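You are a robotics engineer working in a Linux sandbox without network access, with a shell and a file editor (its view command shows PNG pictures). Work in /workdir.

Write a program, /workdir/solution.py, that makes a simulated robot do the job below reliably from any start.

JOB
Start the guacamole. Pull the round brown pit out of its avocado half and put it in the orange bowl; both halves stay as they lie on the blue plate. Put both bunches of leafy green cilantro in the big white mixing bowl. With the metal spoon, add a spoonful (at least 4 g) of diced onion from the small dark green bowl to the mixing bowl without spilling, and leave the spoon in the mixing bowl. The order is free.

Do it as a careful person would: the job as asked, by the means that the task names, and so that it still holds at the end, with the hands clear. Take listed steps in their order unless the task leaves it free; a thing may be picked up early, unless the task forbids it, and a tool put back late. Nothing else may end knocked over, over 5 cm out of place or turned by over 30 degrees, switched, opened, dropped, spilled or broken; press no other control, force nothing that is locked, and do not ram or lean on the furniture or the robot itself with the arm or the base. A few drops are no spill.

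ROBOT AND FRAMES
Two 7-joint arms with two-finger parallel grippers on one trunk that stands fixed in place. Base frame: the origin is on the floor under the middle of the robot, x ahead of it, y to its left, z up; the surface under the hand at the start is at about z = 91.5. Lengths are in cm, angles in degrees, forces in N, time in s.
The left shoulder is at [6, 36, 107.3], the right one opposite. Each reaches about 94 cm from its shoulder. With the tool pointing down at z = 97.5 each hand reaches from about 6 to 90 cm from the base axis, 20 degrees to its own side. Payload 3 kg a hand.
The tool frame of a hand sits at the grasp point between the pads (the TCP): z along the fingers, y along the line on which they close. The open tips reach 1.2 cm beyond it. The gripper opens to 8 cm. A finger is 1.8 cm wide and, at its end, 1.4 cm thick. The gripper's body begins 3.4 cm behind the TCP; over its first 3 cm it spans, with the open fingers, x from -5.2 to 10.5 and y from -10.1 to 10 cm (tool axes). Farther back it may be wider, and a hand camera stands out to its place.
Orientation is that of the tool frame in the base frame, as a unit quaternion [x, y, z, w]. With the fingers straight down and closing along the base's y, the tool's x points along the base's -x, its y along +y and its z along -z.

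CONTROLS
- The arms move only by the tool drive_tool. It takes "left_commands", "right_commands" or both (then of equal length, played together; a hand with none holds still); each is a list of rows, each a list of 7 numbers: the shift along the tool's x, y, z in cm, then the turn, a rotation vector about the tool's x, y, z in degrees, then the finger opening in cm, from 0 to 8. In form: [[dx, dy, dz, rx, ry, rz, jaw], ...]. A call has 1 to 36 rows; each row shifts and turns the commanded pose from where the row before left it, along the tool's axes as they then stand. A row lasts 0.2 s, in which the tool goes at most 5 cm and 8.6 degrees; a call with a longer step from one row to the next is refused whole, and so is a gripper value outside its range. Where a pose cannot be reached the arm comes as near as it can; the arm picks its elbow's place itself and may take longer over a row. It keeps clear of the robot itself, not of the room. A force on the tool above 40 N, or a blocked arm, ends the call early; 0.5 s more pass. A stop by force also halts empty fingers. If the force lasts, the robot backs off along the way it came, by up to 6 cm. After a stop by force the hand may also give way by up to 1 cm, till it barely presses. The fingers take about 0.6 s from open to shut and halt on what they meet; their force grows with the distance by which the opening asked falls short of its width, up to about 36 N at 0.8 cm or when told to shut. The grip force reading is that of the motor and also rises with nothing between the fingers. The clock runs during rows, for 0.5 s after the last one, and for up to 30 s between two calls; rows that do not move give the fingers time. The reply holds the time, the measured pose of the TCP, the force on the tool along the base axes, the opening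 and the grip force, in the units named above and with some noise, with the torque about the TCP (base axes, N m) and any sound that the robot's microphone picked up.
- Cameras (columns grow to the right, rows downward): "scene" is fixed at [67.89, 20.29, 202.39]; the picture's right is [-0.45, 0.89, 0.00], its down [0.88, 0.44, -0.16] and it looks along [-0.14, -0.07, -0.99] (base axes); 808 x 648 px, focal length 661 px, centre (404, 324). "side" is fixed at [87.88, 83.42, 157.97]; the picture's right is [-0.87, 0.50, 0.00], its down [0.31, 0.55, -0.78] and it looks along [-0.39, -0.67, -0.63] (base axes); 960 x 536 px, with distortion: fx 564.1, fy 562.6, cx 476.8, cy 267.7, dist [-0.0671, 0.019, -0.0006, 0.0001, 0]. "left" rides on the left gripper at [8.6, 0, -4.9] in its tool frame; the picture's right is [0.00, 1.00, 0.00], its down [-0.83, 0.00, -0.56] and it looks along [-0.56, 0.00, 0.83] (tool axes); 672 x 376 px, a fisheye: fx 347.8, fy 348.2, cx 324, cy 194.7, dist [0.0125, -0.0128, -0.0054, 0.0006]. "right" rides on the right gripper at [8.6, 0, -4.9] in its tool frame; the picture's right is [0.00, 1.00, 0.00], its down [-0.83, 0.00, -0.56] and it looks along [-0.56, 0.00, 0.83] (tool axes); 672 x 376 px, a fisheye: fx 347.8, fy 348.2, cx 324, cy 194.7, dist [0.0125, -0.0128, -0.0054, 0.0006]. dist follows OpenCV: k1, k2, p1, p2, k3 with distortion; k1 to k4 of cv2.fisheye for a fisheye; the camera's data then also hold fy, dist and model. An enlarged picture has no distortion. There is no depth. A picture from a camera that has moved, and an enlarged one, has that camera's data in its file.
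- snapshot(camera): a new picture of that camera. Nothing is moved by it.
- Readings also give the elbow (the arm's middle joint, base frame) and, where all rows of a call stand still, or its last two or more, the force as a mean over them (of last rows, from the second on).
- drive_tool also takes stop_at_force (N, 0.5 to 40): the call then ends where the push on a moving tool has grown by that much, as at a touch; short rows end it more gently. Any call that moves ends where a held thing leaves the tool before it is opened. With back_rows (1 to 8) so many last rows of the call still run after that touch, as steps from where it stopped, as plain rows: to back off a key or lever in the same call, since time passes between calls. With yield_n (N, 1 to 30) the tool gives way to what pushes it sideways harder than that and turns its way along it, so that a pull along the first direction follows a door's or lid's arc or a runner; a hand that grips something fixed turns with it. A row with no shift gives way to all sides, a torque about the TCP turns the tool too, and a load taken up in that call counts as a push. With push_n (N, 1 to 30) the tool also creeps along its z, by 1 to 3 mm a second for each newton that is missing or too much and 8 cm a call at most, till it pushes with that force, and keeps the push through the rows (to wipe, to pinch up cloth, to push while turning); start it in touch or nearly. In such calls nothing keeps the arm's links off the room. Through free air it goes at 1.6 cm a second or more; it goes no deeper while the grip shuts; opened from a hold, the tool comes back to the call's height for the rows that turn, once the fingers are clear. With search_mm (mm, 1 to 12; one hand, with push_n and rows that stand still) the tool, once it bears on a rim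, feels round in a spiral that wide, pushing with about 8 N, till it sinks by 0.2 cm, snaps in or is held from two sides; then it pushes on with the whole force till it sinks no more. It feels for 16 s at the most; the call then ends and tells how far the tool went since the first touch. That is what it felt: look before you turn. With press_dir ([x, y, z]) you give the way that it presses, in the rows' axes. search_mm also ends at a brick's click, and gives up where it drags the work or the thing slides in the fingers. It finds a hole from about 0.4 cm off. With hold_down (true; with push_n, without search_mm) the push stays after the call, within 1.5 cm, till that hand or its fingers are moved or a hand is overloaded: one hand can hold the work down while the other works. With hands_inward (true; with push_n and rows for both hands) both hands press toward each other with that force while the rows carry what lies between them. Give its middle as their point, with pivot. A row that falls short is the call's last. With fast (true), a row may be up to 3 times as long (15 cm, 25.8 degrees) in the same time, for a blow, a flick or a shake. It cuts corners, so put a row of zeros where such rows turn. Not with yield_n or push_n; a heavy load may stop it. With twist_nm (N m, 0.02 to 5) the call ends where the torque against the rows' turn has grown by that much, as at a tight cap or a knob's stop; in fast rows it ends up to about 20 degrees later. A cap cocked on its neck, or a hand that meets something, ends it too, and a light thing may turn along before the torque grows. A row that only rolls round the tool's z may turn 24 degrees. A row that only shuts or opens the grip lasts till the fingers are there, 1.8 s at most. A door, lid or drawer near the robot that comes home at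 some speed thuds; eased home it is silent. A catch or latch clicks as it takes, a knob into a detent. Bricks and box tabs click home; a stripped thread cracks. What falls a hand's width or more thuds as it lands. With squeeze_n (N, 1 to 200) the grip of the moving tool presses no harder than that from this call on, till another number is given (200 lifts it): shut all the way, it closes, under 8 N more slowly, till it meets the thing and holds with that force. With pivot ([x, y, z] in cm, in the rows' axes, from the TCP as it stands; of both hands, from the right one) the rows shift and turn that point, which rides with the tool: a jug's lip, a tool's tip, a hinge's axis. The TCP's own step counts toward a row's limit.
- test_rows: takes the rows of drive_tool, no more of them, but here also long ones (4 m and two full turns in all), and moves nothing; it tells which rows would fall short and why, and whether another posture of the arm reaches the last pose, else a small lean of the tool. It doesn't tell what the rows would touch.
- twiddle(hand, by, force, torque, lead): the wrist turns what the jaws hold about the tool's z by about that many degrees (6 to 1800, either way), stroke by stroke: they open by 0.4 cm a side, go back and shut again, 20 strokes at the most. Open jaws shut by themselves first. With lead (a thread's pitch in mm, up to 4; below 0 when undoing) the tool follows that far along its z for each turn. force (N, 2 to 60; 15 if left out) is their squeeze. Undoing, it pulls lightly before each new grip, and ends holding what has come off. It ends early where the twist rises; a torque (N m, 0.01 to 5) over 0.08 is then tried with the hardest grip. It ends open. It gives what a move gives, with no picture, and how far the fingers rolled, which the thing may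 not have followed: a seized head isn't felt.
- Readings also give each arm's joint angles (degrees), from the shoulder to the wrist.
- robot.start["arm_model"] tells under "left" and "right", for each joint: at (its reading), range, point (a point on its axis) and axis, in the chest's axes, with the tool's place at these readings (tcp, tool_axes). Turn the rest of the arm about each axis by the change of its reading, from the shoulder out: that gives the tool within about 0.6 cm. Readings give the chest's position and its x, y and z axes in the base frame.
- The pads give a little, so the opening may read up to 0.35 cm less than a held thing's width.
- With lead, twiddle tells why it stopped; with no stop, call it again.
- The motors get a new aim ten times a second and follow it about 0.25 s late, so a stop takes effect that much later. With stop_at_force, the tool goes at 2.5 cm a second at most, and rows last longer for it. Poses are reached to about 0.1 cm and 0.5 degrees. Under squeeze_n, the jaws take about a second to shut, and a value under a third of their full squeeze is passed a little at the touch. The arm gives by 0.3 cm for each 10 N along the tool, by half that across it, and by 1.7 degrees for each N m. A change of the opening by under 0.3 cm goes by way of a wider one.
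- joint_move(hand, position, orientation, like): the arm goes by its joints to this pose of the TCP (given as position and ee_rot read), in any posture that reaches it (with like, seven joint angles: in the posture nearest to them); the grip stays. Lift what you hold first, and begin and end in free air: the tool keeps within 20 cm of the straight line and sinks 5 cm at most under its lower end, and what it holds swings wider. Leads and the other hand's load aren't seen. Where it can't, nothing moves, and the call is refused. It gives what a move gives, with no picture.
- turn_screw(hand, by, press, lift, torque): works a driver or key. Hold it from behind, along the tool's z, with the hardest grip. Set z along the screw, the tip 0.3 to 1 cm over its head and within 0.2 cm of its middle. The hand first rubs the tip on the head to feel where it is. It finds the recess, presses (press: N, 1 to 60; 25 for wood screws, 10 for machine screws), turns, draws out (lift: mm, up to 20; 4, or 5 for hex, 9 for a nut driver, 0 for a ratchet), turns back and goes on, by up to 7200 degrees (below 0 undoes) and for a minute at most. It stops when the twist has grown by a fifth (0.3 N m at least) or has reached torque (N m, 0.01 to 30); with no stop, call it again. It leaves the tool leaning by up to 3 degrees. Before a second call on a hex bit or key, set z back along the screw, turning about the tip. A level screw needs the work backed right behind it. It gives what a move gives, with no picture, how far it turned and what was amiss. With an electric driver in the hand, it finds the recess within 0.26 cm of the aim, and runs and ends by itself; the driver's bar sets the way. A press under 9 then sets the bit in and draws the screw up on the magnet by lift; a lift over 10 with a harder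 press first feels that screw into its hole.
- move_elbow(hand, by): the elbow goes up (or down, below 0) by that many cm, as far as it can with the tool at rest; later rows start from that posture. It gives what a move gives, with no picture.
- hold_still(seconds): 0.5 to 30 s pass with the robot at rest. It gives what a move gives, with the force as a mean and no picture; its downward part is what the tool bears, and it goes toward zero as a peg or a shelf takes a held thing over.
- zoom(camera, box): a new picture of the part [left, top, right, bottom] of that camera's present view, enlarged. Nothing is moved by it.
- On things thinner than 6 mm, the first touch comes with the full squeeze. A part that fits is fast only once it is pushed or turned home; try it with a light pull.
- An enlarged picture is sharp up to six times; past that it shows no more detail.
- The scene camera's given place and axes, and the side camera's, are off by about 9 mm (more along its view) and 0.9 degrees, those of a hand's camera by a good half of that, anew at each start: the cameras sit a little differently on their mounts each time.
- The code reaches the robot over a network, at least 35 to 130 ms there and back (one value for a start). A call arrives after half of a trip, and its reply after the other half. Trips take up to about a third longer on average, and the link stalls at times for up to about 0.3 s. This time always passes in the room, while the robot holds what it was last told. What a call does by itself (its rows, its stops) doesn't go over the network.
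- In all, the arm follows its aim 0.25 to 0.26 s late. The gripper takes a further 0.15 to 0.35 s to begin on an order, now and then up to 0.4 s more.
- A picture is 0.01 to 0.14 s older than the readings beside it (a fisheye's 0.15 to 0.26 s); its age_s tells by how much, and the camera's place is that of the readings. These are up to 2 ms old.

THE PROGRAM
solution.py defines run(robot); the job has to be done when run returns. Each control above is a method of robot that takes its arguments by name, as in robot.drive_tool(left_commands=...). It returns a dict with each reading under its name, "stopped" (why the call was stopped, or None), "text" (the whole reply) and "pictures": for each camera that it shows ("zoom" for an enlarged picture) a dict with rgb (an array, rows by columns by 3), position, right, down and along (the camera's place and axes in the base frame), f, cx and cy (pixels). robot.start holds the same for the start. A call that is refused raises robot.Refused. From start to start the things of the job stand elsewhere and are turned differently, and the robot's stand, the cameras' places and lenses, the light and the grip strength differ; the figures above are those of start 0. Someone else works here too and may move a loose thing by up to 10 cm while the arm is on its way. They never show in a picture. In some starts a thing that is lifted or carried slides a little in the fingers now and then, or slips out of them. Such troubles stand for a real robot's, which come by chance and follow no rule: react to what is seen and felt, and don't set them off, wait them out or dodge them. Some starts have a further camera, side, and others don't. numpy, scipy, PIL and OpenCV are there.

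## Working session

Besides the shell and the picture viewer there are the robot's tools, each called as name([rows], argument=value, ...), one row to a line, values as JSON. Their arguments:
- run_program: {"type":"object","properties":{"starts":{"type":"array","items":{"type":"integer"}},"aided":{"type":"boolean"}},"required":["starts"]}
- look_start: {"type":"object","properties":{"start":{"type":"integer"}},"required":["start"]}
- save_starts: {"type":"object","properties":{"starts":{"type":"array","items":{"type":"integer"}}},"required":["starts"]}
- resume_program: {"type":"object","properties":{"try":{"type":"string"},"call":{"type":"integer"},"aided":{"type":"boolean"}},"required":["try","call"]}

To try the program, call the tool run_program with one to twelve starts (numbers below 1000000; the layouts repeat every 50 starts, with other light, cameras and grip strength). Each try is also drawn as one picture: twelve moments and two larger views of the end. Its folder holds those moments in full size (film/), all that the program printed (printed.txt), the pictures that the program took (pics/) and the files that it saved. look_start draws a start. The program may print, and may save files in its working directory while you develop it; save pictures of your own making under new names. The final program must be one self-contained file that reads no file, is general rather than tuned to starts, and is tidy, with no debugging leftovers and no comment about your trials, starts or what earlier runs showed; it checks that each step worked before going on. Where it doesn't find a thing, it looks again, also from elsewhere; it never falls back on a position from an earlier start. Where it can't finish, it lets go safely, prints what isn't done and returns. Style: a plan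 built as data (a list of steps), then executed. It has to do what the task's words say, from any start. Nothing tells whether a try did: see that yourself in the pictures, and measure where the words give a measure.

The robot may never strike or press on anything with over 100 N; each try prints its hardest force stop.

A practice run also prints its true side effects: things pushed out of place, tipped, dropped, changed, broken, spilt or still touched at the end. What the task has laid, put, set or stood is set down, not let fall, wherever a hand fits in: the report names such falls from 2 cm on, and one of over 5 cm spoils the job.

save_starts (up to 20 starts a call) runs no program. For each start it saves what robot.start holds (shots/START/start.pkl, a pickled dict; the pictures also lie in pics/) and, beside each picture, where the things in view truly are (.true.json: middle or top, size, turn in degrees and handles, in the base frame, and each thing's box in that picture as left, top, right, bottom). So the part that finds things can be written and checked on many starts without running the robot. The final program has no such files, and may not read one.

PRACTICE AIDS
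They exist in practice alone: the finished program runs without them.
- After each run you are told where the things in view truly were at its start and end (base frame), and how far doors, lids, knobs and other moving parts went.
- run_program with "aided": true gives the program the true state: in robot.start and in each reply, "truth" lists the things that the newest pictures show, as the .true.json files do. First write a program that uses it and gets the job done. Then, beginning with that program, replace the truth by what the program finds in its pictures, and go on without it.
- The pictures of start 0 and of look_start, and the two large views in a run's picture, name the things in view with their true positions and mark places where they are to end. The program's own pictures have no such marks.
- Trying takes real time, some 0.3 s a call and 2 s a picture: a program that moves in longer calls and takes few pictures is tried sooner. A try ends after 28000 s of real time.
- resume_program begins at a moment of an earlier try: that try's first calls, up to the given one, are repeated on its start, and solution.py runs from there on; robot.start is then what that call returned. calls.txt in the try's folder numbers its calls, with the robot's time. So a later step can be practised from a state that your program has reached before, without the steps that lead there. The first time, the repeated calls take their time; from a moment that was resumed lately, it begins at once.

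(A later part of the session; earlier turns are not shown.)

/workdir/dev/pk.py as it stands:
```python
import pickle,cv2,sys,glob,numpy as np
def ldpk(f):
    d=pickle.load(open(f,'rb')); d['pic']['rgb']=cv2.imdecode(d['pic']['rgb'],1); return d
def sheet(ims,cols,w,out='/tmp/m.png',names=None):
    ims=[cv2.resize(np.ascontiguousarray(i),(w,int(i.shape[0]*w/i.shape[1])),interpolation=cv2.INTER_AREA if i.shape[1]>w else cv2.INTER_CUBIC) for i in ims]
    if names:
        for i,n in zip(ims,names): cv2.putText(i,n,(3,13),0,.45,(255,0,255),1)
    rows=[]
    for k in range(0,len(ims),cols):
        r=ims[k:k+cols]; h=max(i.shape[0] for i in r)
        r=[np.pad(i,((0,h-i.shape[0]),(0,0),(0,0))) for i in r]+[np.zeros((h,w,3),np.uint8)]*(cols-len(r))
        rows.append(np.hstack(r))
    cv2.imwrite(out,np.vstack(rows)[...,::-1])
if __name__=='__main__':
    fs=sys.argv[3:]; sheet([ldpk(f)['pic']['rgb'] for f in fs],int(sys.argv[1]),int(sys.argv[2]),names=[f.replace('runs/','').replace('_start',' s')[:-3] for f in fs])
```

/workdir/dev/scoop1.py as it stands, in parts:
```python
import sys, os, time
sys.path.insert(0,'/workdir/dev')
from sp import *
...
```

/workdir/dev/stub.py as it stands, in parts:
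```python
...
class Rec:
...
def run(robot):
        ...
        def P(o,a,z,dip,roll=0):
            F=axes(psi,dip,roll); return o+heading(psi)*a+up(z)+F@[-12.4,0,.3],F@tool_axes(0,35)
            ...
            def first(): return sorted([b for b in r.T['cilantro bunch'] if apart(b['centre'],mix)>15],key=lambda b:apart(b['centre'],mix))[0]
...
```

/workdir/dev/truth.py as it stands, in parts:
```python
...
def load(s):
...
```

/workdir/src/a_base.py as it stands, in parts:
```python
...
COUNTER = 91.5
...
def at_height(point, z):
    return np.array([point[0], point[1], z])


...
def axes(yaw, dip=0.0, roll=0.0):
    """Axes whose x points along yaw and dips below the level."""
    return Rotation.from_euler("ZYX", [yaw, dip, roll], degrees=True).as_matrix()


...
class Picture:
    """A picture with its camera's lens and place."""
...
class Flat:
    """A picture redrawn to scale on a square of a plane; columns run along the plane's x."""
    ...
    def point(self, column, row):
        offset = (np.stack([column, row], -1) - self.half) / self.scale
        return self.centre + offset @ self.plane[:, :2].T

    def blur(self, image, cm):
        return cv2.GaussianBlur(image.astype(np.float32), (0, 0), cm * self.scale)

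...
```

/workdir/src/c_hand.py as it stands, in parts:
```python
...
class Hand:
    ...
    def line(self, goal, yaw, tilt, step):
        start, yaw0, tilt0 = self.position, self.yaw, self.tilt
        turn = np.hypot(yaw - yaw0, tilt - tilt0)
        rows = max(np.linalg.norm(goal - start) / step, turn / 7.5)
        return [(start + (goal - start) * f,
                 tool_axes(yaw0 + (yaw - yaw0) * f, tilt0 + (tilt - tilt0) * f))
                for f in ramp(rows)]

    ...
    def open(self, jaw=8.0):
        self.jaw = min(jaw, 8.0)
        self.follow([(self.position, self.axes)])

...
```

View /tmp/m1.png

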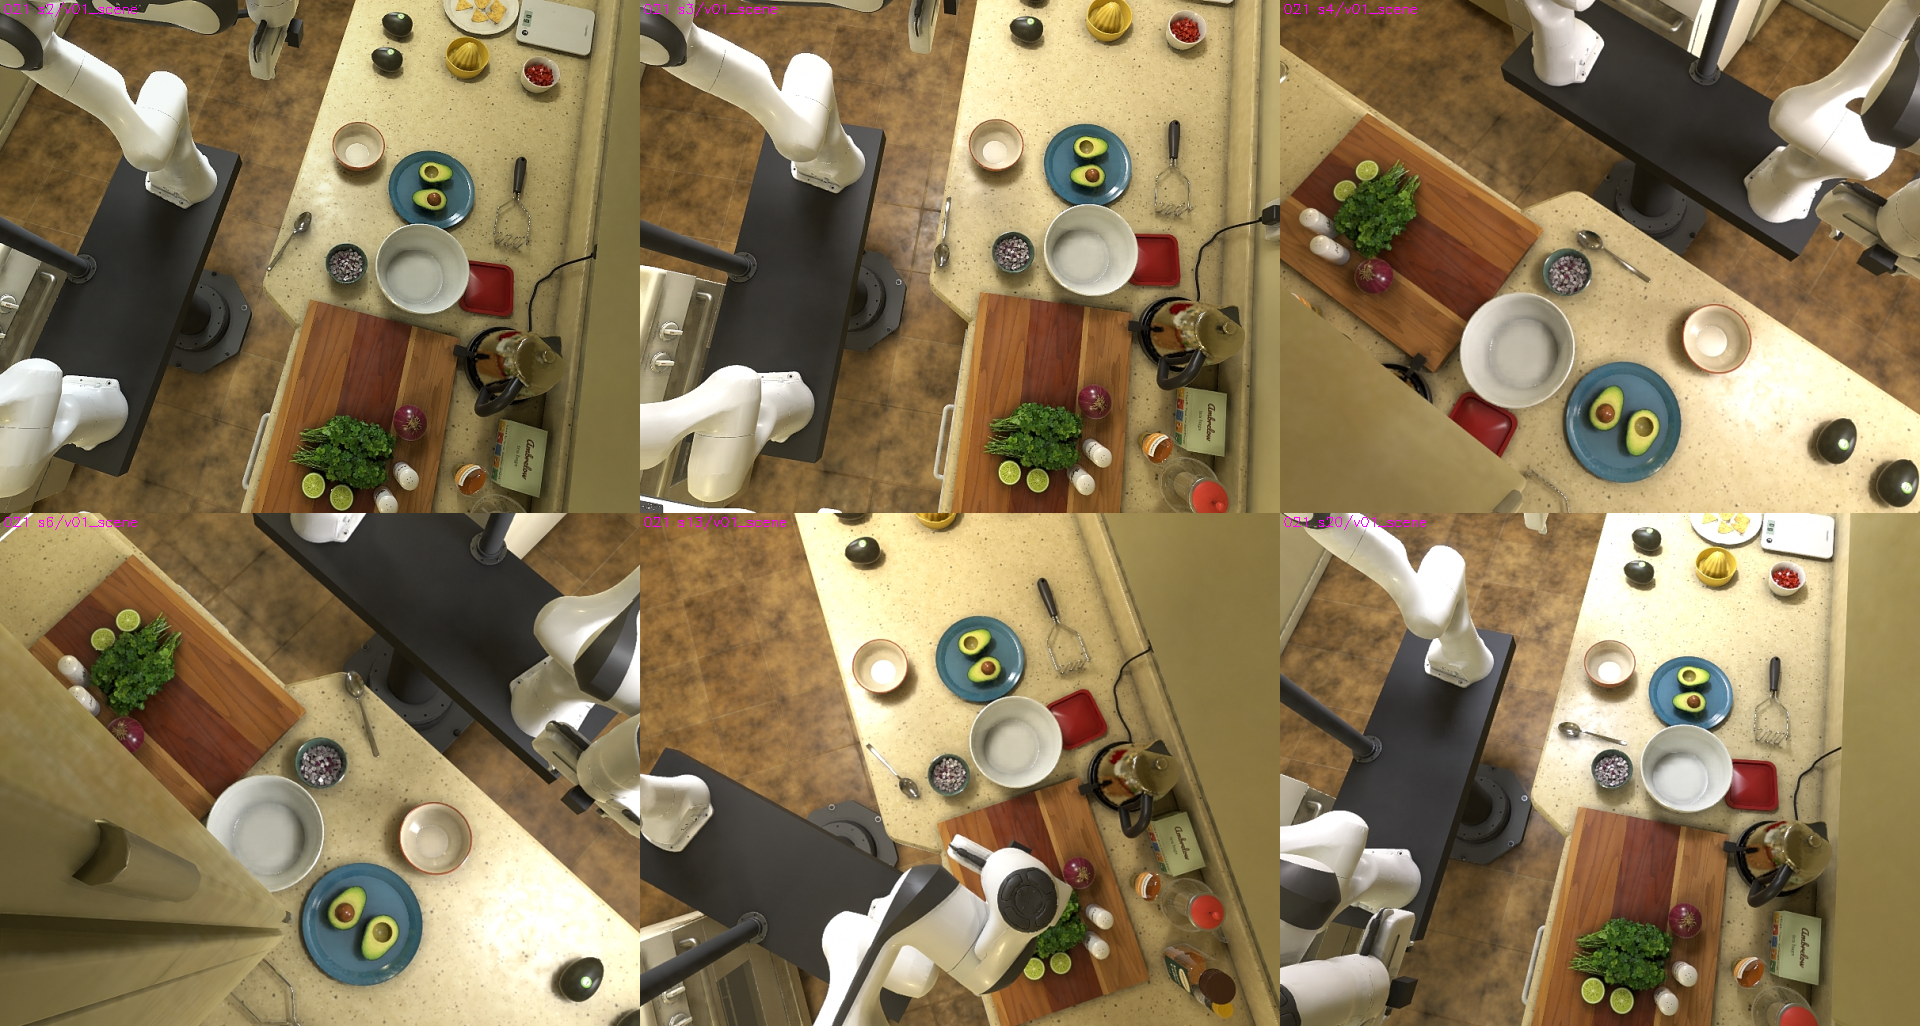

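View /tmp/m2.png

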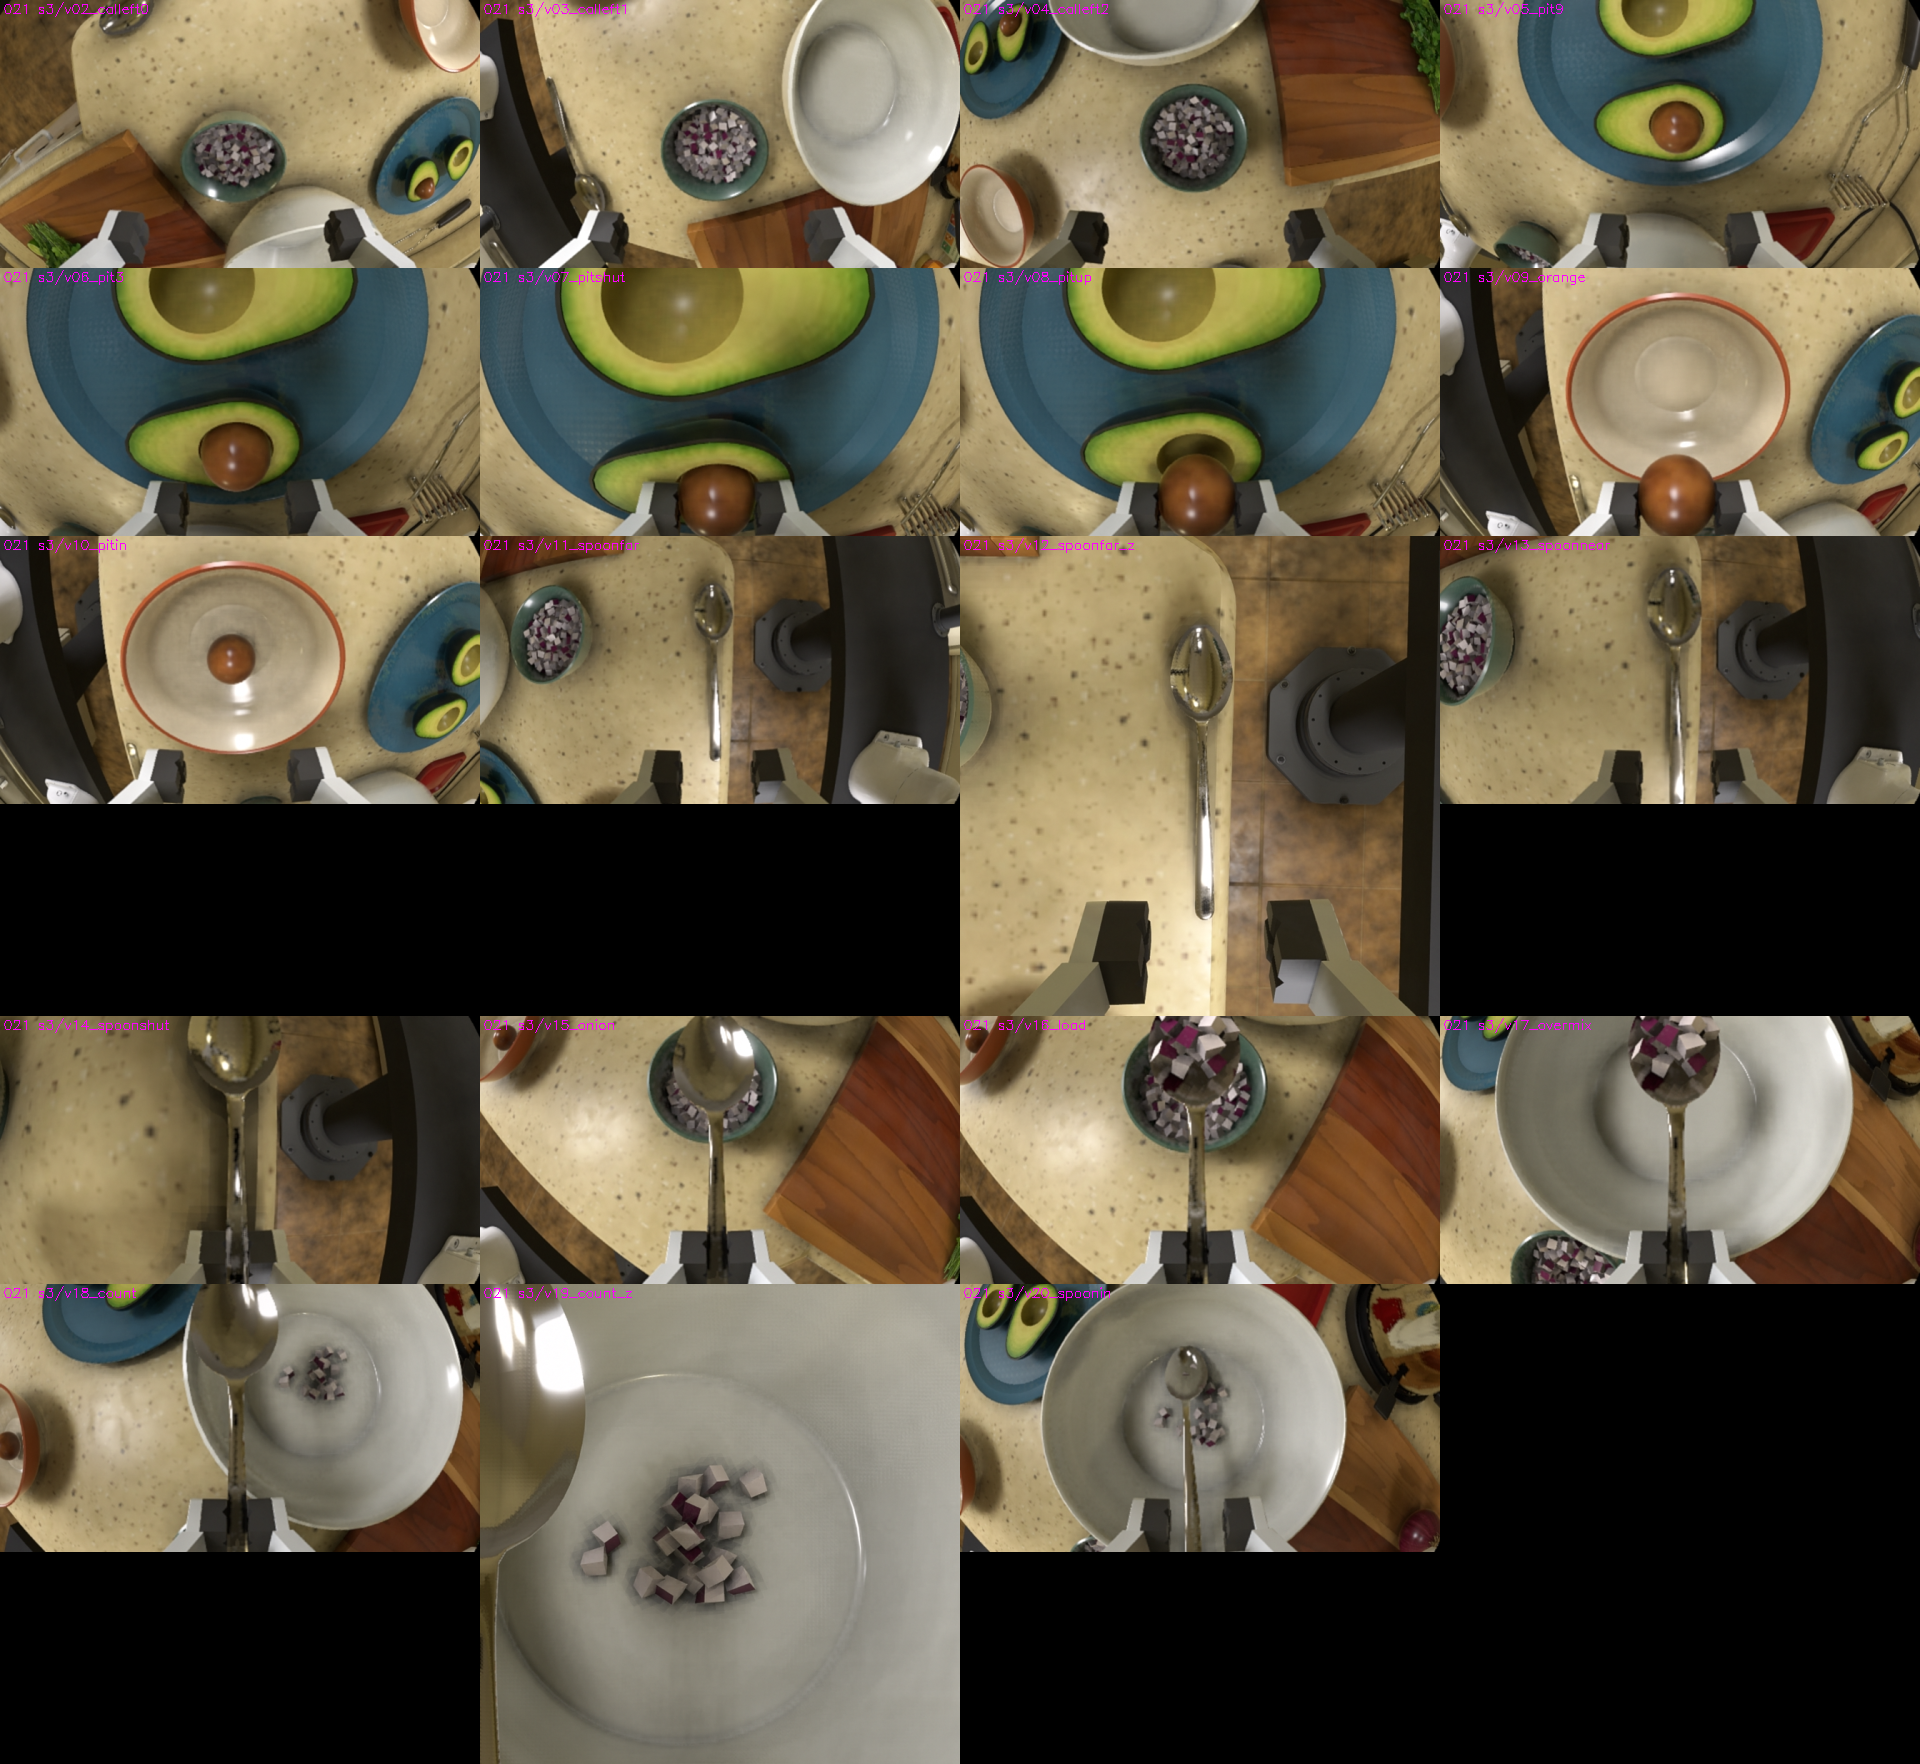

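```bash
cd /workdir; cat > src/b1_calib.py <<'EOF'
# ---------------------------------------------------------------- camera mounts

def shared_specks(first, second):
    """Pairs of points at which two flat views show the same speck."""
    def fine(flat):
        grey = np.log(flat.rgb.mean(axis=2) + 10)
        return flat.blur(grey, 0.06) - flat.blur(grey, 0.4)

    a, b = fine(first), fine(second)
    patch, search = int(1.2 * first.scale), int(3.6 * first.scale)
    both = ndimage.minimum_filter(first.valid & second.valid, 2 * patch, mode="constant")
    both = np.pad(both[search:-search, search:-search], search)
    specks = cv2.goodFeaturesToTrack(a, 400, 0.002, patch, mask=both.astype(np.uint8))
    pairs = []
    for x, y in [] if specks is None else specks[:, 0].astype(int):
        match = cv2.matchTemplate(b[y - search:y + search + 1, x - search:x + search + 1],
                                  a[y - patch:y + patch + 1, x - patch:x + patch + 1],
                                  cv2.TM_CCOEFF_NORMED)
        column, row, likeness = peak(match)
        if likeness > 0.7:
            pairs.append((first.point(x, y), second.point(x + column + patch - search,
                                                          y + row + patch - search)))
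    return np.reshape(pairs, (-1, 2, 3))


def camera_mount(views, spot):
    """The shift and turn of a hand's camera, in tool axes, that make its views agree.

    The views are (picture, tool axes) of the counter round the spot. None if they share too little.
    """
    flats = [Flat(picture, at_height(spot, COUNTER), 24, 12) for picture, _ in views]
    links = [(views[a], views[b], shared_specks(flats[a], flats[b]))
             for a in range(len(views)) for b in range(a)]

    def on_counter(view, points, mount):
        picture, frame = view
        origin = picture.position + frame @ mount[:3]
        rays = Rotation.from_rotvec(frame @ mount[3:]).apply(points - picture.position)
        return origin + rays * ((COUNTER - origin[2]) / rays[:, 2:])

    def gaps(mount):
        found = [on_counter(a, pairs[:, 0], mount) - on_counter(b, pairs[:, 1], mount)
                 for a, b, pairs in links if len(pairs)]
        return np.linalg.norm(np.concatenate(found + [np.zeros((0, 3))]), axis=1)

    def cost(mount, slack):
        return np.r_[gaps(mount), 0.1 * slack * mount / np.repeat([0.3, 0.006], 3)]

    mount = np.zeros(6)
    for slack in (0.5, 0.15, 0.05):
        mount = optimize.least_squares(cost, mount, args=(slack,), loss="cauchy", f_scale=slack,
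                                       x_scale=np.repeat([1, 0.03], 3)).x
    DEBUG.append(([len(l[2]) for l in links], (gaps(mount) < 0.1).sum(), np.median(gaps(mount))))
    return mount if np.sum(gaps(mount) < 0.1) >= 30 else None
EOF
cat > src/b0_util.py <<'EOF'
def peak(image):
    """Column, row and value of the highest point, between pixels."""
    row, column = np.unravel_index(np.argmax(image), image.shape)

    def between(line, at):
        if not 0 < at < len(line) - 1:
            return at
        before, top, after = line[at - 1:at + 2]
        return at + 0.5 * (before - after) / min(before - 2 * top + after, -1e-9)

    return between(image[row], column), between(image[:, column], row), image[row, column]


EOF
cat > dev/env.py <<'EOF'
import sys,glob,pickle,time,json
sys.path.insert(0,'/workdir/dev')
from pk import *
DEBUG=[]
for f in ['/workdir/src/a_base.py']+sorted(glob.glob('/workdir/src/b*.py')): exec(compile(open(f).read(),f,'exec'))
np.set_printoptions(precision=2,suppress=True,linewidth=200)
RUNS=sorted(glob.glob('/workdir/runs/02[01]_start*'))
def frame_of(d): return Rotation.from_quat(d['read'][d['cam']+'_ee_rot']).as_matrix()
def mounts(run):
    f=run+'/mounts.pkl'
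    try: return pickle.load(open(f,'rb'))
    except FileNotFoundError: pass
    M={}
    for side in('left','right'):
        fs=sorted(glob.glob(run+f'/v*_cal{side}?.pk'))
        if not fs: continue
        ds=[ldpk(x) for x in fs]; views=[(Picture(d['pic']),frame_of(d)) for d in ds]
        p=views[0][0]; spot=p.position+p.axes[:,2]*28
        t=time.time(); M[side]=camera_mount(views,spot); print(run[-12:],side,M[side]*[1,1,1,57.3,57.3,57.3] if M[side] is not None else None,DEBUG[-1],round(time.time()-t,1))
    pickle.dump(M,open(f,'wb')); return M
def pic(f):
    d=ldpk(f); P=Picture(d['pic'])
    if d['cam'] in('left','right'):
        m=d.get('mount')
        if m is None and 'mount' not in d: m=mounts(f.rsplit('/',1)[0]).get(d['cam'])
        if m is not None:
            F=frame_of(d); P.position+=F@m[:3]; P.axes=Rotation.from_rotvec(F@m[3:]).as_matrix()@P.axes
    return P,d
def files(tag,runs=None): return [f for r in (runs or RUNS) for f in sorted(glob.glob(f'{r}/v*_{tag}.pk'))]
def nm(f): return f.split('runs/')[1].replace('_start',' s')[:-3]
EOF
cat > /tmp/t.py <<'EOF'
exec(open('/workdir/dev/env.py').read())
for r in RUNS: mounts(r)
EOF
rm -f runs/*/mounts.pkl; python3 /tmp/t.py
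```

```text
s/020_start1 left [-11.81   0.16  16.97  -0.48   1.53   1.73] ([123, 127, 149], np.int64(117), np.float64(0.1751880780395385)) 2.0
s/020_start1 right None ([62, 90, 137], np.int64(19), np.float64(0.5459536882415601)) 1.9
s/020_start5 right [-15.63   0.03  23.23  -2.93   4.25  -2.54] ([97, 108, 143], np.int64(251), np.float64(0.09152741374782071)) 2.0
/021_start10 left [-4.34 -0.07  6.6  -0.05  0.29  0.73] ([102, 123, 152], np.int64(194), np.float64(0.08383040666048677)) 1.9
/021_start10 right None ([56, 86, 125], np.int64(16), np.float64(0.5290244914366622)) 1.9
/021_start13 right [-7.57  0.27 11.79 -0.92 -0.39  2.09] ([77, 92, 138], np.int64(87), np.float64(0.17638433784757823)) 1.9
s/021_start2 left [-11.97   0.    17.63  -0.67   0.07   0.67] ([127, 128, 150], np.int64(215), np.float64(0.09505582850401162)) 2.0
s/021_start2 right [ 0.16 -0.01  1.18 -0.83 -0.31  0.71] ([62, 109, 155], np.int64(58), np.float64(0.5792268358601442)) 2.0
/021_start20 left [-15.76   0.04  23.19   1.59  16.29   1.21] ([115, 130, 142], np.int64(130), np.float64(0.15239203459635492)) 2.0
s/021_start3 left [-6.05 -0.09  8.57 -0.29  0.73  0.5 ] ([119, 135, 162], np.int64(238), np.float64(0.051260260702283594)) 2.0
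s/021_start3 right [-1.4  -0.81  4.71 -4.28 -1.78  5.71] ([79, 112, 160], np.int64(34), np.float64(0.7950309839677514)) 2.0
s/021_start4 left [-4.25 -0.25  6.18 -0.03 -0.07  0.12] ([122, 171, 191], np.int64(192), np.float64(0.41268885253569426)) 2.1
s/021_start6 left [-4.78  0.06  6.89 -0.12 -0.25  0.01] ([114, 140, 169], np.int64(211), np.float64(0.10809844124654507)) 2.0
s/021_start6 right [-1.56  0.07  4.33 -4.12 -0.83  6.24] ([69, 78, 161], np.int64(37), np.float64(0.7174583422311284)) 1.9
s/021_start7 left [-15.7    0.03  23.12  -1.09   0.65  -0.01] ([103, 122, 155], np.int64(330), np.float64(0.048832793628300404)) 2.0
s/021_start7 right None ([50, 47, 145], np.int64(23), np.float64(0.42577567224342316)) 1.9
```

```bash
cd /workdir; python3 - <<'EOF'
s=open('src/b1_calib.py').read()
a=s.index('    def on_counter'); 
s=s[:a]+'''    def ray(view, points, mount):
        picture, frame = view
        return (picture.position + frame @ mount[:3],
                Rotation.from_rotvec(frame @ mount[3:]).apply(points - picture.position))

    def gaps(mount):
        """How far apart the two rays to each speck meet the counter, for each cm of their length."""
        found = [np.zeros(0)]
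        for a, b, pairs in links:
            rays = ray(a, pairs[:, 0], mount), ray(b, pairs[:, 1], mount)
            each = []
            for z in (COUNTER, COUNTER + 2):
              ends = [origin + way * (z - origin[2]) / way[:, 2:] for origin, way in rays]
              each.append(np.linalg.norm(ends[0] - ends[1], axis=1)
                         / np.linalg.norm(ends[0] - rays[0][0], axis=1))
            found.append(np.min(each, axis=0))
        return np.concatenate(found)

    def cost(mount, slack):
        return np.r_[gaps(mount), 0.3 * slack * mount / np.repeat([0.3, 0.006], 3)]

    mount = np.zeros(6)
    for slack in (0.015, 0.005, 0.002):
        mount = optimize.least_squares(cost, mount, args=(slack,), loss="cauchy", f_scale=slack,
                                       x_scale=np.repeat([1, 0.03], 3)).x
    DEBUG.append(([len(l[2]) for l in links], int((gaps(mount) < 0.003).sum()), round(float(np.median(gaps(mount))),4)))
    return mount if np.sum(gaps(mount) < 0.003) >= 30 else None
'''
open('src/b1_calib.py','w').write(s)
EOF
rm -f runs/*/mounts.pkl; python3 /tmp/t.py
```

```text
s/020_start1 left [-0.11  0.41 -0.32 -0.   -0.34  0.66] ([123, 127, 149], 188, 0.005) 1.3
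s/020_start1 right [ 5.46 -0.08 -7.49  0.02 -0.39  0.28] ([62, 90, 137], 85, 0.009) 2.9
s/020_start5 right [-0.83  0.    1.24 -0.16 -0.23  0.58] ([97, 108, 143], 86, 0.0052) 2.9
/021_start10 left [ 0.55 -0.12 -0.49 -0.06  0.17  0.65] ([102, 123, 152], 211, 0.002) 1.3
/021_start10 right [ 10.07  -0.48 -14.2    0.32  -0.12  -0.04] ([56, 86, 125], 109, 0.0038) 2.4
/021_start13 right [-0.1   0.33  1.12 -0.92 -0.22  1.21] ([77, 92, 138], 71, 0.0071) 2.9
s/021_start2 left [ 0.2  -0.04 -0.32 -0.03  0.09 -0.05] ([127, 128, 150], 268, 0.001) 1.3
s/021_start2 right [ 0.35  0.02 -0.11 -0.75 -0.33  0.32] ([62, 109, 155], 116, 0.0089) 2.9
/021_start20 left [ 0.57  0.67 -0.14 -0.03 -0.26  0.05] ([115, 130, 142], 186, 0.0034) 2.7
s/021_start3 left [-0.14 -0.13 -0.3  -0.18  0.62  0.51] ([119, 135, 162], 259, 0.0013) 2.2
s/021_start3 right [ 4.87 -0.52 -5.26 -1.44 -1.31  1.24] ([79, 112, 160], 48, 0.0114) 3.0
s/021_start4 left [-0.52 -0.31  0.71  0.06 -0.21 -0.01] ([122, 171, 191], 200, 0.0049) 2.6
s/021_start6 left [-0.97  0.07  1.31  0.03 -0.39 -0.28] ([114, 140, 169], 221, 0.0024) 3.0
s/021_start6 right [ 3.42  0.58 -3.   -2.96 -1.16  4.27] ([69, 78, 161], 56, 0.0131) 2.5
s/021_start7 left [-0.44 -0.36  0.56  0.24  0.06 -1.  ] ([103, 122, 155], 194, 0.0026) 2.5
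s/021_start7 right [ 4.28 -0.27 -2.73 -1.94 -1.47  4.17] ([50, 47, 145], 55, 0.0063) 2.5
```

```bash
cd /workdir; cat > /tmp/t2.py <<'EOF'
exec(open('/workdir/dev/env.py').read())
ims=[]
for run,side in (('runs/021_start7','left'),('runs/021_start7','right'),('runs/021_start13','right')):
    ds=[ldpk(x) for x in sorted(glob.glob(run+f'/v*_cal{side}?.pk'))]; P=[Picture(d['pic']) for d in ds]
    spot=at_height(P[0].position+P[0].axes[:,2]*28,COUNTER)
    fl=[Flat(p,spot,24,12) for p in P]
    for a,b in((1,0),(2,0),(2,1)):
        pr=shared_specks(fl[a],fl[b]); im=fl[a].rgb.copy()
        for p,q in pr:
            f=lambda p:tuple(int(v) for v in (p-spot)[:2]*12+fl[a].half)
            cv2.line(im,f(p),f(q),(0,0,255),1); cv2.circle(im,f(p),2,(255,0,0),-1)
        ims.append(im)
sheet(ims,3,577)
EOF
python3 /tmp/t2.py
```

```text
(no output)
```

View /tmp/m.png

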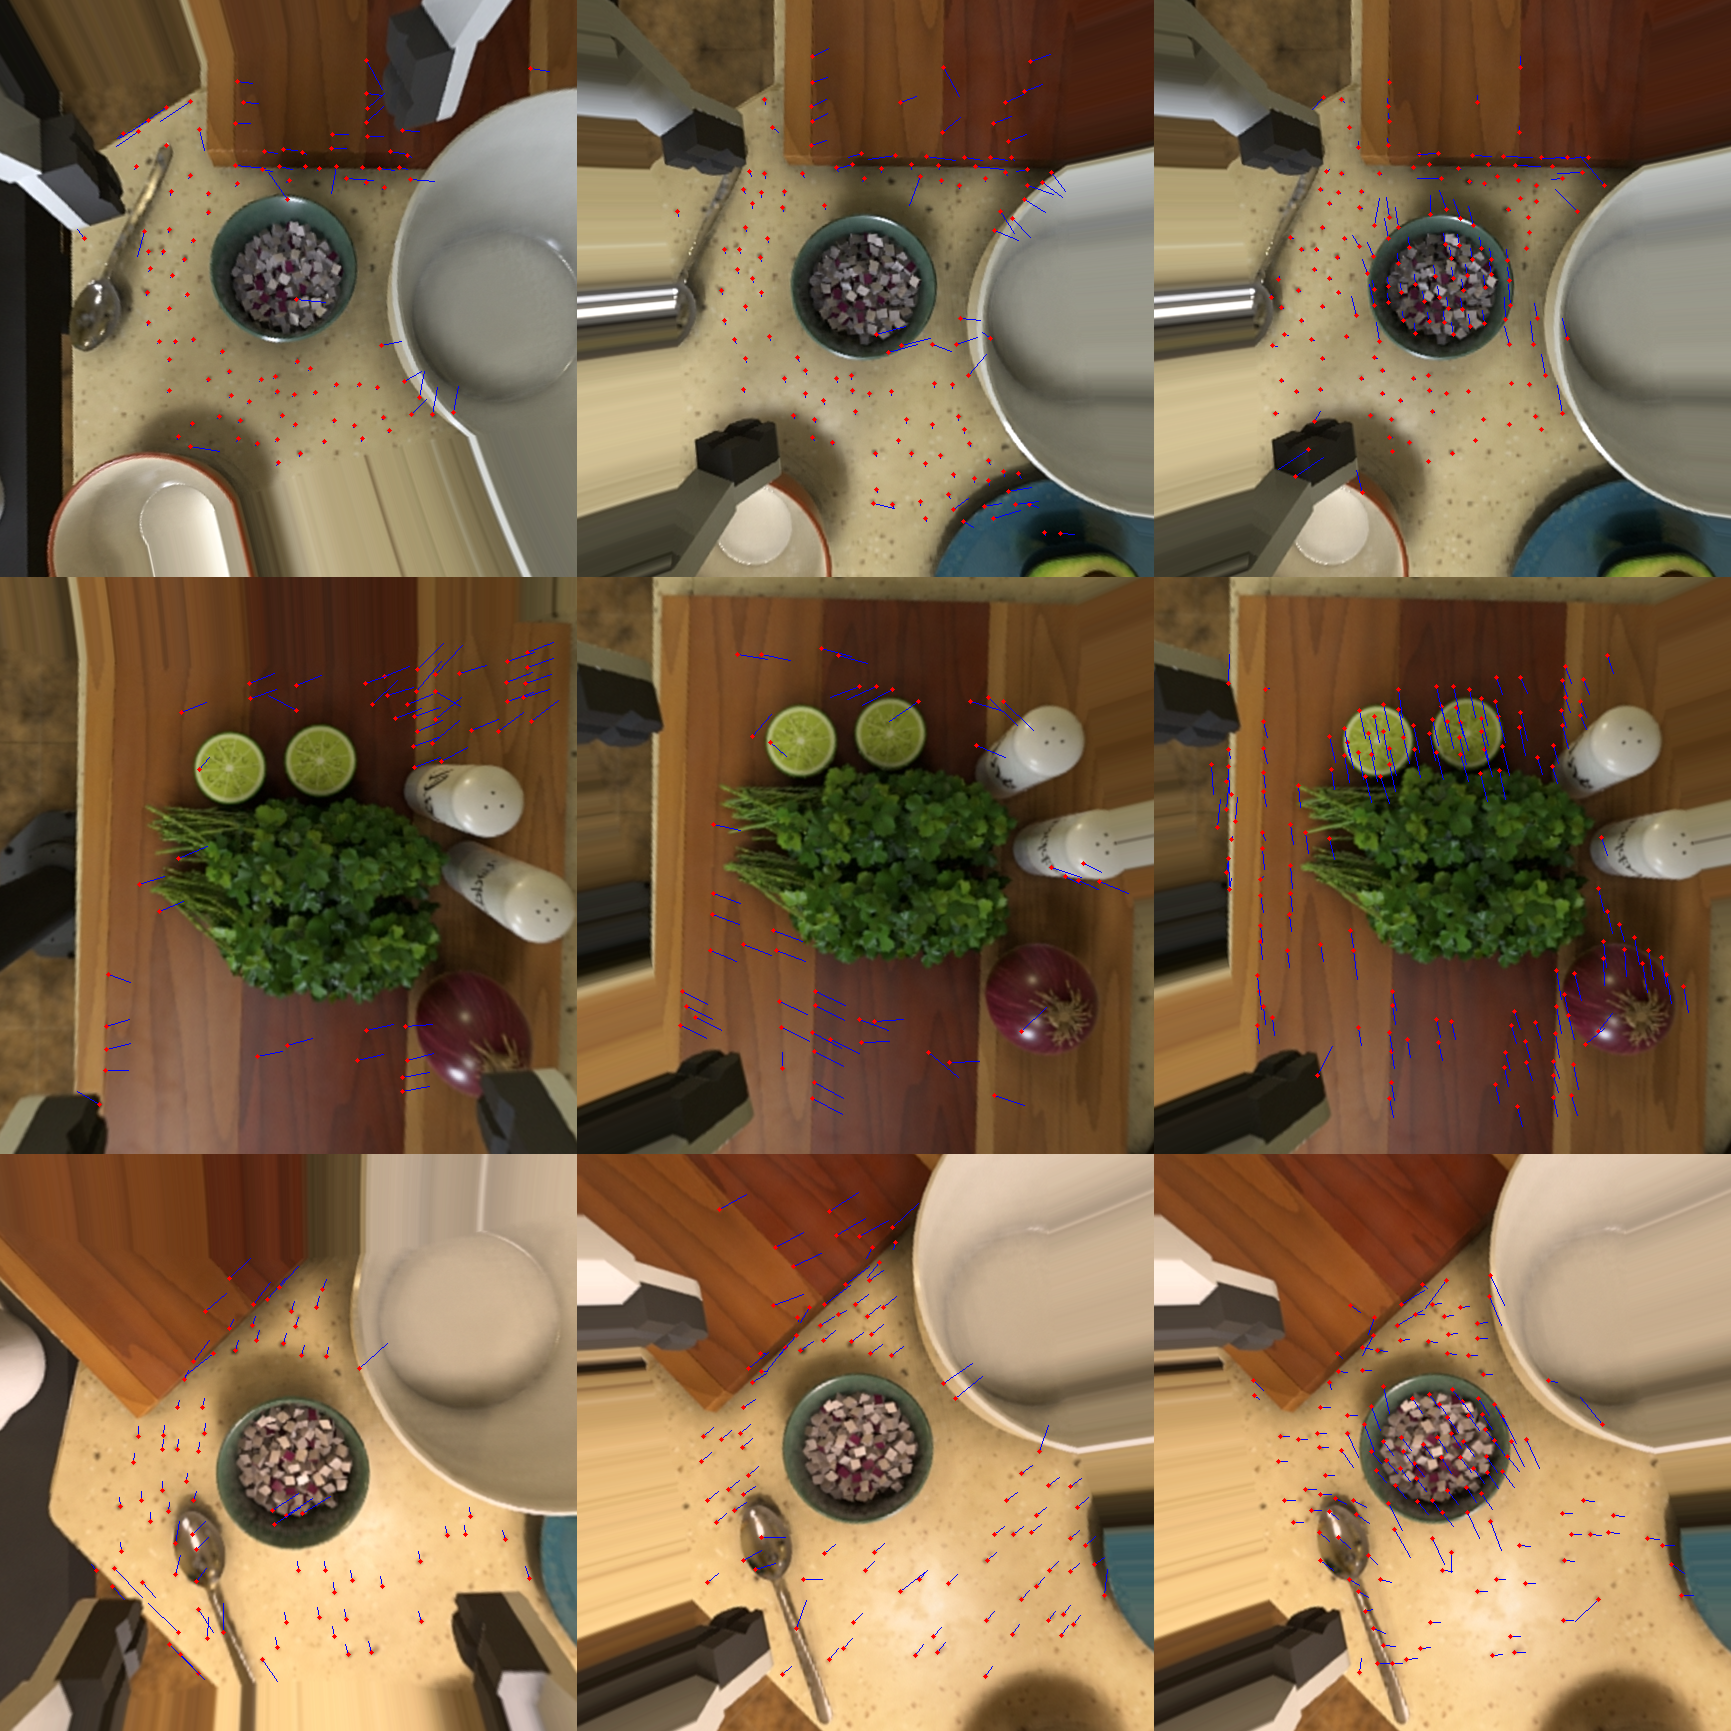

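```bash
cd /workdir; cat > src/b1_calib.py <<'EOF'
# ---------------------------------------------------------------- camera mounts

def shared_specks(first, second):
    """Pairs of points at which two flat views show the same speck."""
    def fine(flat):
        grey = np.log(flat.rgb.mean(axis=2) + 10)
        return flat.blur(grey, 0.06) - flat.blur(grey, 0.4)

    a, b = fine(first), fine(second)
    patch, search = int(1.2 * first.scale), int(3.6 * first.scale)
    both = ndimage.minimum_filter(first.valid & second.valid, 2 * patch, mode="constant")
    both = np.pad(both[search:-search, search:-search], search)
    specks = cv2.goodFeaturesToTrack(a, 500, 0.001, patch, mask=both.astype(np.uint8))
    pairs = []
    for x, y in [] if specks is None else specks[:, 0].astype(int):
        match = cv2.matchTemplate(b[y - search:y + search + 1, x - search:x + search + 1],
                                  a[y - patch:y + patch + 1, x - patch:x + patch + 1],
                                  cv2.TM_CCOEFF_NORMED)
        column, row, likeness = peak(match)
        cv2.circle(match, (round(column), round(row)), patch // 3, 0, -1)
        if likeness > max(0.65, match.max() + 0.2):
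            pairs.append((first.point(x, y), second.point(x + column + patch - search,
                                                          y + row + patch - search)))
    return np.reshape(pairs, (-1, 2, 3))


def camera_mount(views, spot):
    """The shift and turn of a hand's camera, in tool axes, that make its views agree.

    Each view is a picture of the counter round the spot and the tool's axes at that moment.
    Returns None if the views have too little in common.
    """
    flats = [Flat(picture, at_height(spot, COUNTER), 24, 12) for picture, _ in views]
    links = [(views[a], views[b], shared_specks(flats[a], flats[b]))
             for a in range(len(views)) for b in range(a)]

    def on_counter(view, points, mount):
        picture, frame = view
        origin = picture.position + frame @ mount[:3]
        rays = (points - picture.position) @ Rotation.from_rotvec(frame @ mount[3:]).as_matrix().T
        return (origin + rays * (COUNTER - origin[2]) / rays[:, 2:])[:, :2]

    def gaps(mount):
        return np.concatenate([on_counter(a, pairs[:, 0], mount) - on_counter(b, pairs[:, 1], mount)
                               for a, b, pairs in links])

    mount, likely = np.zeros(6), np.repeat([0.3, 0.006], 3)
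    for slack in np.geomspace(1, 0.06, 12):
        weight = 1 / (1 + np.sum(gaps(mount) ** 2, axis=1, keepdims=True) / slack ** 2)
        mount = optimize.least_squares(
            lambda m: np.r_[np.ravel(gaps(m) * weight), slack * m / likely], mount, x_scale=likely).x
    agreeing = np.sum(np.linalg.norm(gaps(mount), axis=1) < 0.1)
    DEBUG.append(([len(l[2]) for l in links], int(agreeing), round(float(np.median(np.linalg.norm(gaps(mount), axis=1))),3)))
    return mount if agreeing >= 30 and np.all(np.abs(mount) < 5 * likely) else None
EOF
rm -f runs/*/mounts.pkl; python3 /tmp/t.py
```

```text
s/020_start1 left [-0.25  0.36 -0.09  0.06 -0.37  0.41] ([70, 76, 85], 181, 0.022) 0.3
s/020_start1 right None ([15, 22, 36], 5, 1.547) 0.2
s/020_start5 right [-0.12 -0.05  0.06  0.02 -0.12  0.05] ([76, 74, 102], 116, 0.112) 0.2
/021_start10 left [ 0.16 -0.15  0.12 -0.03  0.12  0.52] ([66, 72, 90], 181, 0.021) 0.2
/021_start10 right None ([6, 8, 20], 0, 1.756) 0.3
/021_start13 right [ 0.32  0.12  0.27 -0.49  0.13 -0.21] ([51, 59, 92], 82, 0.153) 0.2
s/021_start2 left [-0.03 -0.03  0.02 -0.04  0.08  0.  ] ([86, 94, 102], 243, 0.015) 0.2
s/021_start2 right None ([19, 8, 51], 7, 1.619) 0.3
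/021_start20 left [ 0.28  0.61  0.3  -0.02 -0.28 -0.14] ([62, 78, 89], 178, 0.045) 0.2
s/021_start3 left [-0.31 -0.15 -0.01 -0.2   0.57  0.46] ([89, 85, 106], 239, 0.019) 0.2
s/021_start3 right None ([23, 27, 52], 1, 1.848) 0.3
s/021_start4 left [-0.02 -0.34 -0.04  0.15 -0.2  -0.2 ] ([74, 97, 108], 184, 0.05) 0.2
s/021_start6 left [-0.12  0.1   0.05  0.03 -0.4  -0.17] ([68, 82, 97], 195, 0.027) 0.2
s/021_start6 right None ([24, 8, 65], 6, 1.11) 0.2
s/021_start7 left [-0.08 -0.3  -0.05 -0.01  0.17 -0.38] ([72, 73, 108], 207, 0.034) 0.2
s/021_start7 right None ([6, 6, 23], 0, 2.306) 0.3
```

```bash
cd /workdir; cat > /tmp/t2.py <<'EOF'
exec(open('/workdir/dev/env.py').read())
for run,side in (('runs/020_start5','right'),('runs/021_start13','right'),('runs/021_start4','left'),('runs/021_start20','left')):
    fs=sorted(glob.glob(run+f'/v*_cal{side}?.pk'))
    ds=[ldpk(x) for x in fs]; P=[pic(f)[0] for f in fs]
    spot=at_height(P[0].position+P[0].axes[:,2]*28,COUNTER)
    fl=[Flat(p,spot,24,12) for p in P]
    for d in ds:
        F=frame_of(d); p=Picture(d['pic']); print('  ',F.T@(p.position-d['read'][side+'_position']),(F.T@p.axes)[:,2]*100,d['pic'].get('age_s'),d['read'][side+'_joint angles'])
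    for a,b in((1,0),(2,0),(2,1)):
        pr=shared_specks(fl[a],fl[b]); g=pr[:,1]-pr[:,0]; print(run,a,b,np.median(g,0),np.median(np.abs(g-np.median(g,0)),0))
EOF
python3 /tmp/t2.py; head -20 runs/020_start5/calls.txt
```

```text
   [ 8.48 -0.02 -4.88] [-56.19  -0.06  82.72] 0.223 [-4.4, -31.9, 6.8, 145.5, 3.8, 66.2, -3.4]
   [ 8.59 -0.12 -4.92] [-56.06   0.11  82.81] 0.217 [5.6, -17.2, 2.0, 131.3, -16.8, 71.0, -69.3]
   [ 8.7  -0.04 -4.84] [-56.26   0.09  82.68] 0.202 [17.8, -41.6, -10.7, 160.6, -38.4, 34.3, -128.0]
runs/020_start5 1 0 [0.01 0.04 0.  ] [0.08 0.03 0.  ]
runs/020_start5 2 0 [0.05 0.02 0.  ] [0.07 0.05 0.  ]
runs/020_start5 2 1 [ 0.06 -0.    0.  ] [0.04 0.06 0.  ]
   [ 8.63 -0.1  -4.9 ] [-56.04  -0.08  82.82] 0.239 [12.3, -38.1, -3.7, 149.9, -2.4, 68.3, 1.9]
   [ 8.66 -0.01 -4.88] [-56.13   0.15  82.76] 0.238 [24.6, -23.4, -10.1, 136.6, -21.4, 72.7, -65.3]
   [ 8.61  0.08 -4.87] [-56.42   0.11  82.57] 0.248 [35.1, -51.8, -20.7, 163.8, -49.0, 44.4, -121.2]
runs/021_start13 1 0 [-0.05  0.02  0.  ] [0.1  0.06 0.  ]
runs/021_start13 2 0 [-0.2   0.07  0.  ] [0.18 0.07 0.  ]
runs/021_start13 2 1 [0.05 0.05 0.  ] [0.05 0.09 0.  ]
   [ 8.55 -0.02 -4.87] [-56.29   0.12  82.65] 0.195 [17.6, -4.8, 10.7, 120.0, 0.9, 64.8, -0.9]
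   [ 8.55  0.09 -4.87] [-56.13   0.15  82.76] 0.223 [19.3, 9.1, 13.9, 101.4, -19.3, 74.9, -69.5]
   [ 8.6   0.06 -4.87] [-55.99  -0.12  82.86] 0.217 [21.6, -11.8, 8.8, 137.4, -25.4, 24.4, -137.5]
runs/021_start4 1 0 [-0.04 -0.02  0.  ] [0.03 0.03 0.  ]
runs/021_start4 2 0 [ 0.   -0.02  0.  ] [0.02 0.02 0.  ]
runs/021_start4 2 1 [ 0.02 -0.02  0.  ] [0.03 0.04 0.  ]
   [ 8.58  0.04 -4.81] [-56.31  -0.07  82.63] 0.188 [18.3, 1.4, 14.4, 112.8, -0.4, 65.9, 0.5]
   [ 8.62  0.01 -4.85] [-56.23   0.1   82.7 ] 0.172 [19.6, 16.6, 18.9, 91.6, -22.1, 78.4, -68.7]
   [ 8.6  -0.05 -4.84] [-56.24   0.1   82.69] 0.164 [16.2, -6.0, 18.0, 131.0, -25.5, 24.7, -137.4]
runs/021_start20 1 0 [-0.03 -0.02  0.  ] [0.01 0.01 0.  ]
runs/021_start20 2 0 [ 0.01 -0.01  0.  ] [0.01 0.01 0.  ]
runs/021_start20 2 1 [0.02 0.   0.  ] [0.04 0.03 0.  ]
1 4.0 s drive_tool
2 5.7 s drive_tool
3 5.8 s snapshot
4 8.4 s drive_tool
5 8.4 s snapshot
6 12.0 s drive_tool
7 12.0 s snapshot
8 15.6 s drive_tool
9 15.6 s snapshot
10 23.4 s drive_tool
11 25.6 s drive_tool
12 25.6 s snapshot
13 26.8 s drive_tool
14 27.7 s drive_tool
15 27.7 s snapshot
16 30.7 s drive_tool
17 31.5 s drive_tool
18 32.9 s drive_tool
19 33.6 s drive_tool
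20 33.7 s snapshot
```

```bash
cd /workdir; cat > /tmp/t2.py <<'EOF'
exec(open('/workdir/dev/env.py').read())
for run,side in (('runs/020_start5','right'),('runs/021_start13','right'),('runs/021_start4','left'),('runs/021_start20','left'),('runs/021_start2','left')):
    fs=sorted(glob.glob(run+f'/v*_cal{side}?.pk'))
    ds=[ldpk(x) for x in fs]; views=[(Picture(d['pic']),frame_of(d)) for d in ds]
    p=views[0][0]; spot=p.position+p.axes[:,2]*28
    print(run,ds[0]['T']['mixing bowl'][0]['centre'],ds[0]['T']['spoon'][0]['centre'],{k:v for k,v in ds[0]['pic'].items() if k in('f','fy','cx','cy','dist')})
    for COUNTER in (90.5,91,91.5,92,92.5):
        m=camera_mount(views,spot); print('   ',COUNTER,None if m is None else m*[1,1,1,57.3,57.3,57.3],DEBUG[-1])
    COUNTER=91.5
EOF
python3 /tmp/t2.py
```

```text
runs/020_start5 [64.7, -44.2, 96.3] [41.5, -21.6, 92.4] {'f': 347.8, 'cx': 324.0, 'cy': 194.7, 'fy': 348.2, 'dist': array([ 0.01, -0.01, -0.01,  0.  ])}
    90.5 [ 0.23 -0.05  0.14  0.24 -0.17  0.09] ([71, 83, 112], 52, 0.206)
    91 [ 0.04 -0.12 -0.04  0.24 -0.02 -0.29] ([72, 75, 106], 114, 0.116)
    91.5 [-0.12 -0.05  0.06  0.02 -0.12  0.05] ([76, 74, 102], 116, 0.112)
    92 [-0.35 -0.07 -0.15 -0.18  0.18  0.29] ([75, 90, 102], 72, 0.193)
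    92.5 [-0.47 -0.06 -0.27 -0.05  0.2   0.02] ([73, 84, 99], 55, 0.31)
runs/021_start13 [61.2, -40.7, 96.3] [41.6, -16.4, 92.4] {'f': 347.8, 'cx': 324.0, 'cy': 194.7, 'fy': 348.2, 'dist': array([ 0.01, -0.01, -0.01,  0.  ])}
    90.5 [ 0.57 -0.16  0.4  -0.75 -0.02 -0.18] ([54, 54, 97], 90, 0.184)
    91 [ 0.57  0.04  0.45 -0.6  -0.23 -0.07] ([48, 61, 102], 74, 0.141)
    91.5 [ 0.32  0.12  0.27 -0.49  0.13 -0.21] ([51, 59, 92], 82, 0.153)
    92 None ([56, 59, 85], 27, 0.257)
    92.5 None ([59, 59, 82], 18, 0.393)
runs/021_start4 [77.0, 9.5, 96.3] [49.0, 13.0, 92.4] {'f': 347.8, 'cx': 324.0, 'cy': 194.7, 'fy': 348.2, 'dist': array([ 0.01, -0.01, -0.01,  0.  ])}
    90.5 [ 0.22 -0.23  0.21  0.26 -0.26 -0.2 ] ([74, 89, 109], 82, 0.2)
    91 [ 0.16 -0.21  0.23  0.38 -0.49 -0.28] ([73, 90, 111], 178, 0.073)
    91.5 [-0.02 -0.34 -0.04  0.15 -0.2  -0.2 ] ([74, 97, 108], 184, 0.05)
    92 [-0.14 -0.32 -0.08  0.17 -0.25 -0.1 ] ([71, 98, 103], 79, 0.165)
    92.5 [-0.27 -0.34 -0.14  0.22 -0.27 -0.2 ] ([69, 97, 97], 76, 0.296)
runs/021_start20 [77.0, 4.5, 96.3] [52.4, 11.5, 92.4] {'f': 347.8, 'cx': 324.0, 'cy': 194.7, 'fy': 348.2, 'dist': array([ 0.01, -0.01, -0.01,  0.  ])}
    90.5 [ 0.49  0.67  0.41 -0.01 -0.09 -0.22] ([56, 75, 94], 74, 0.233)
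    91 [ 0.35  0.64  0.41 -0.01 -0.17 -0.2 ] ([59, 68, 92], 92, 0.11)
    91.5 [ 0.28  0.61  0.3  -0.02 -0.28 -0.14] ([62, 78, 89], 178, 0.045)
    92 [ 0.13  0.56  0.1  -0.02 -0.1  -0.21] ([58, 71, 86], 69, 0.153)
    92.5 [-0.01  0.52  0.02 -0.02 -0.11 -0.23] ([57, 68, 84], 66, 0.273)
runs/021_start2 [77.0, 19.5, 96.3] [43.5, 19.8, 92.4] {'f': 347.8, 'cx': 324.0, 'cy': 194.7, 'fy': 348.2, 'dist': array([ 0.01, -0.01, -0.01,  0.  ])}
    90.5 [ 0.24  0.03  0.19  0.03  0.06 -0.11] ([90, 86, 102], 86, 0.241)
    91 [ 0.16  0.    0.06  0.06  0.03 -0.15] ([86, 84, 104], 87, 0.113)
    91.5 [-0.03 -0.03  0.02 -0.04  0.08  0.  ] ([86, 94, 102], 243, 0.015)
    92 [-0.18 -0.05 -0.04 -0.01  0.09 -0.04] ([90, 100, 102], 96, 0.117)
    92.5 [-0.26 -0.08 -0.16  0.    0.05 -0.07] ([85, 95, 103], 86, 0.24)
```

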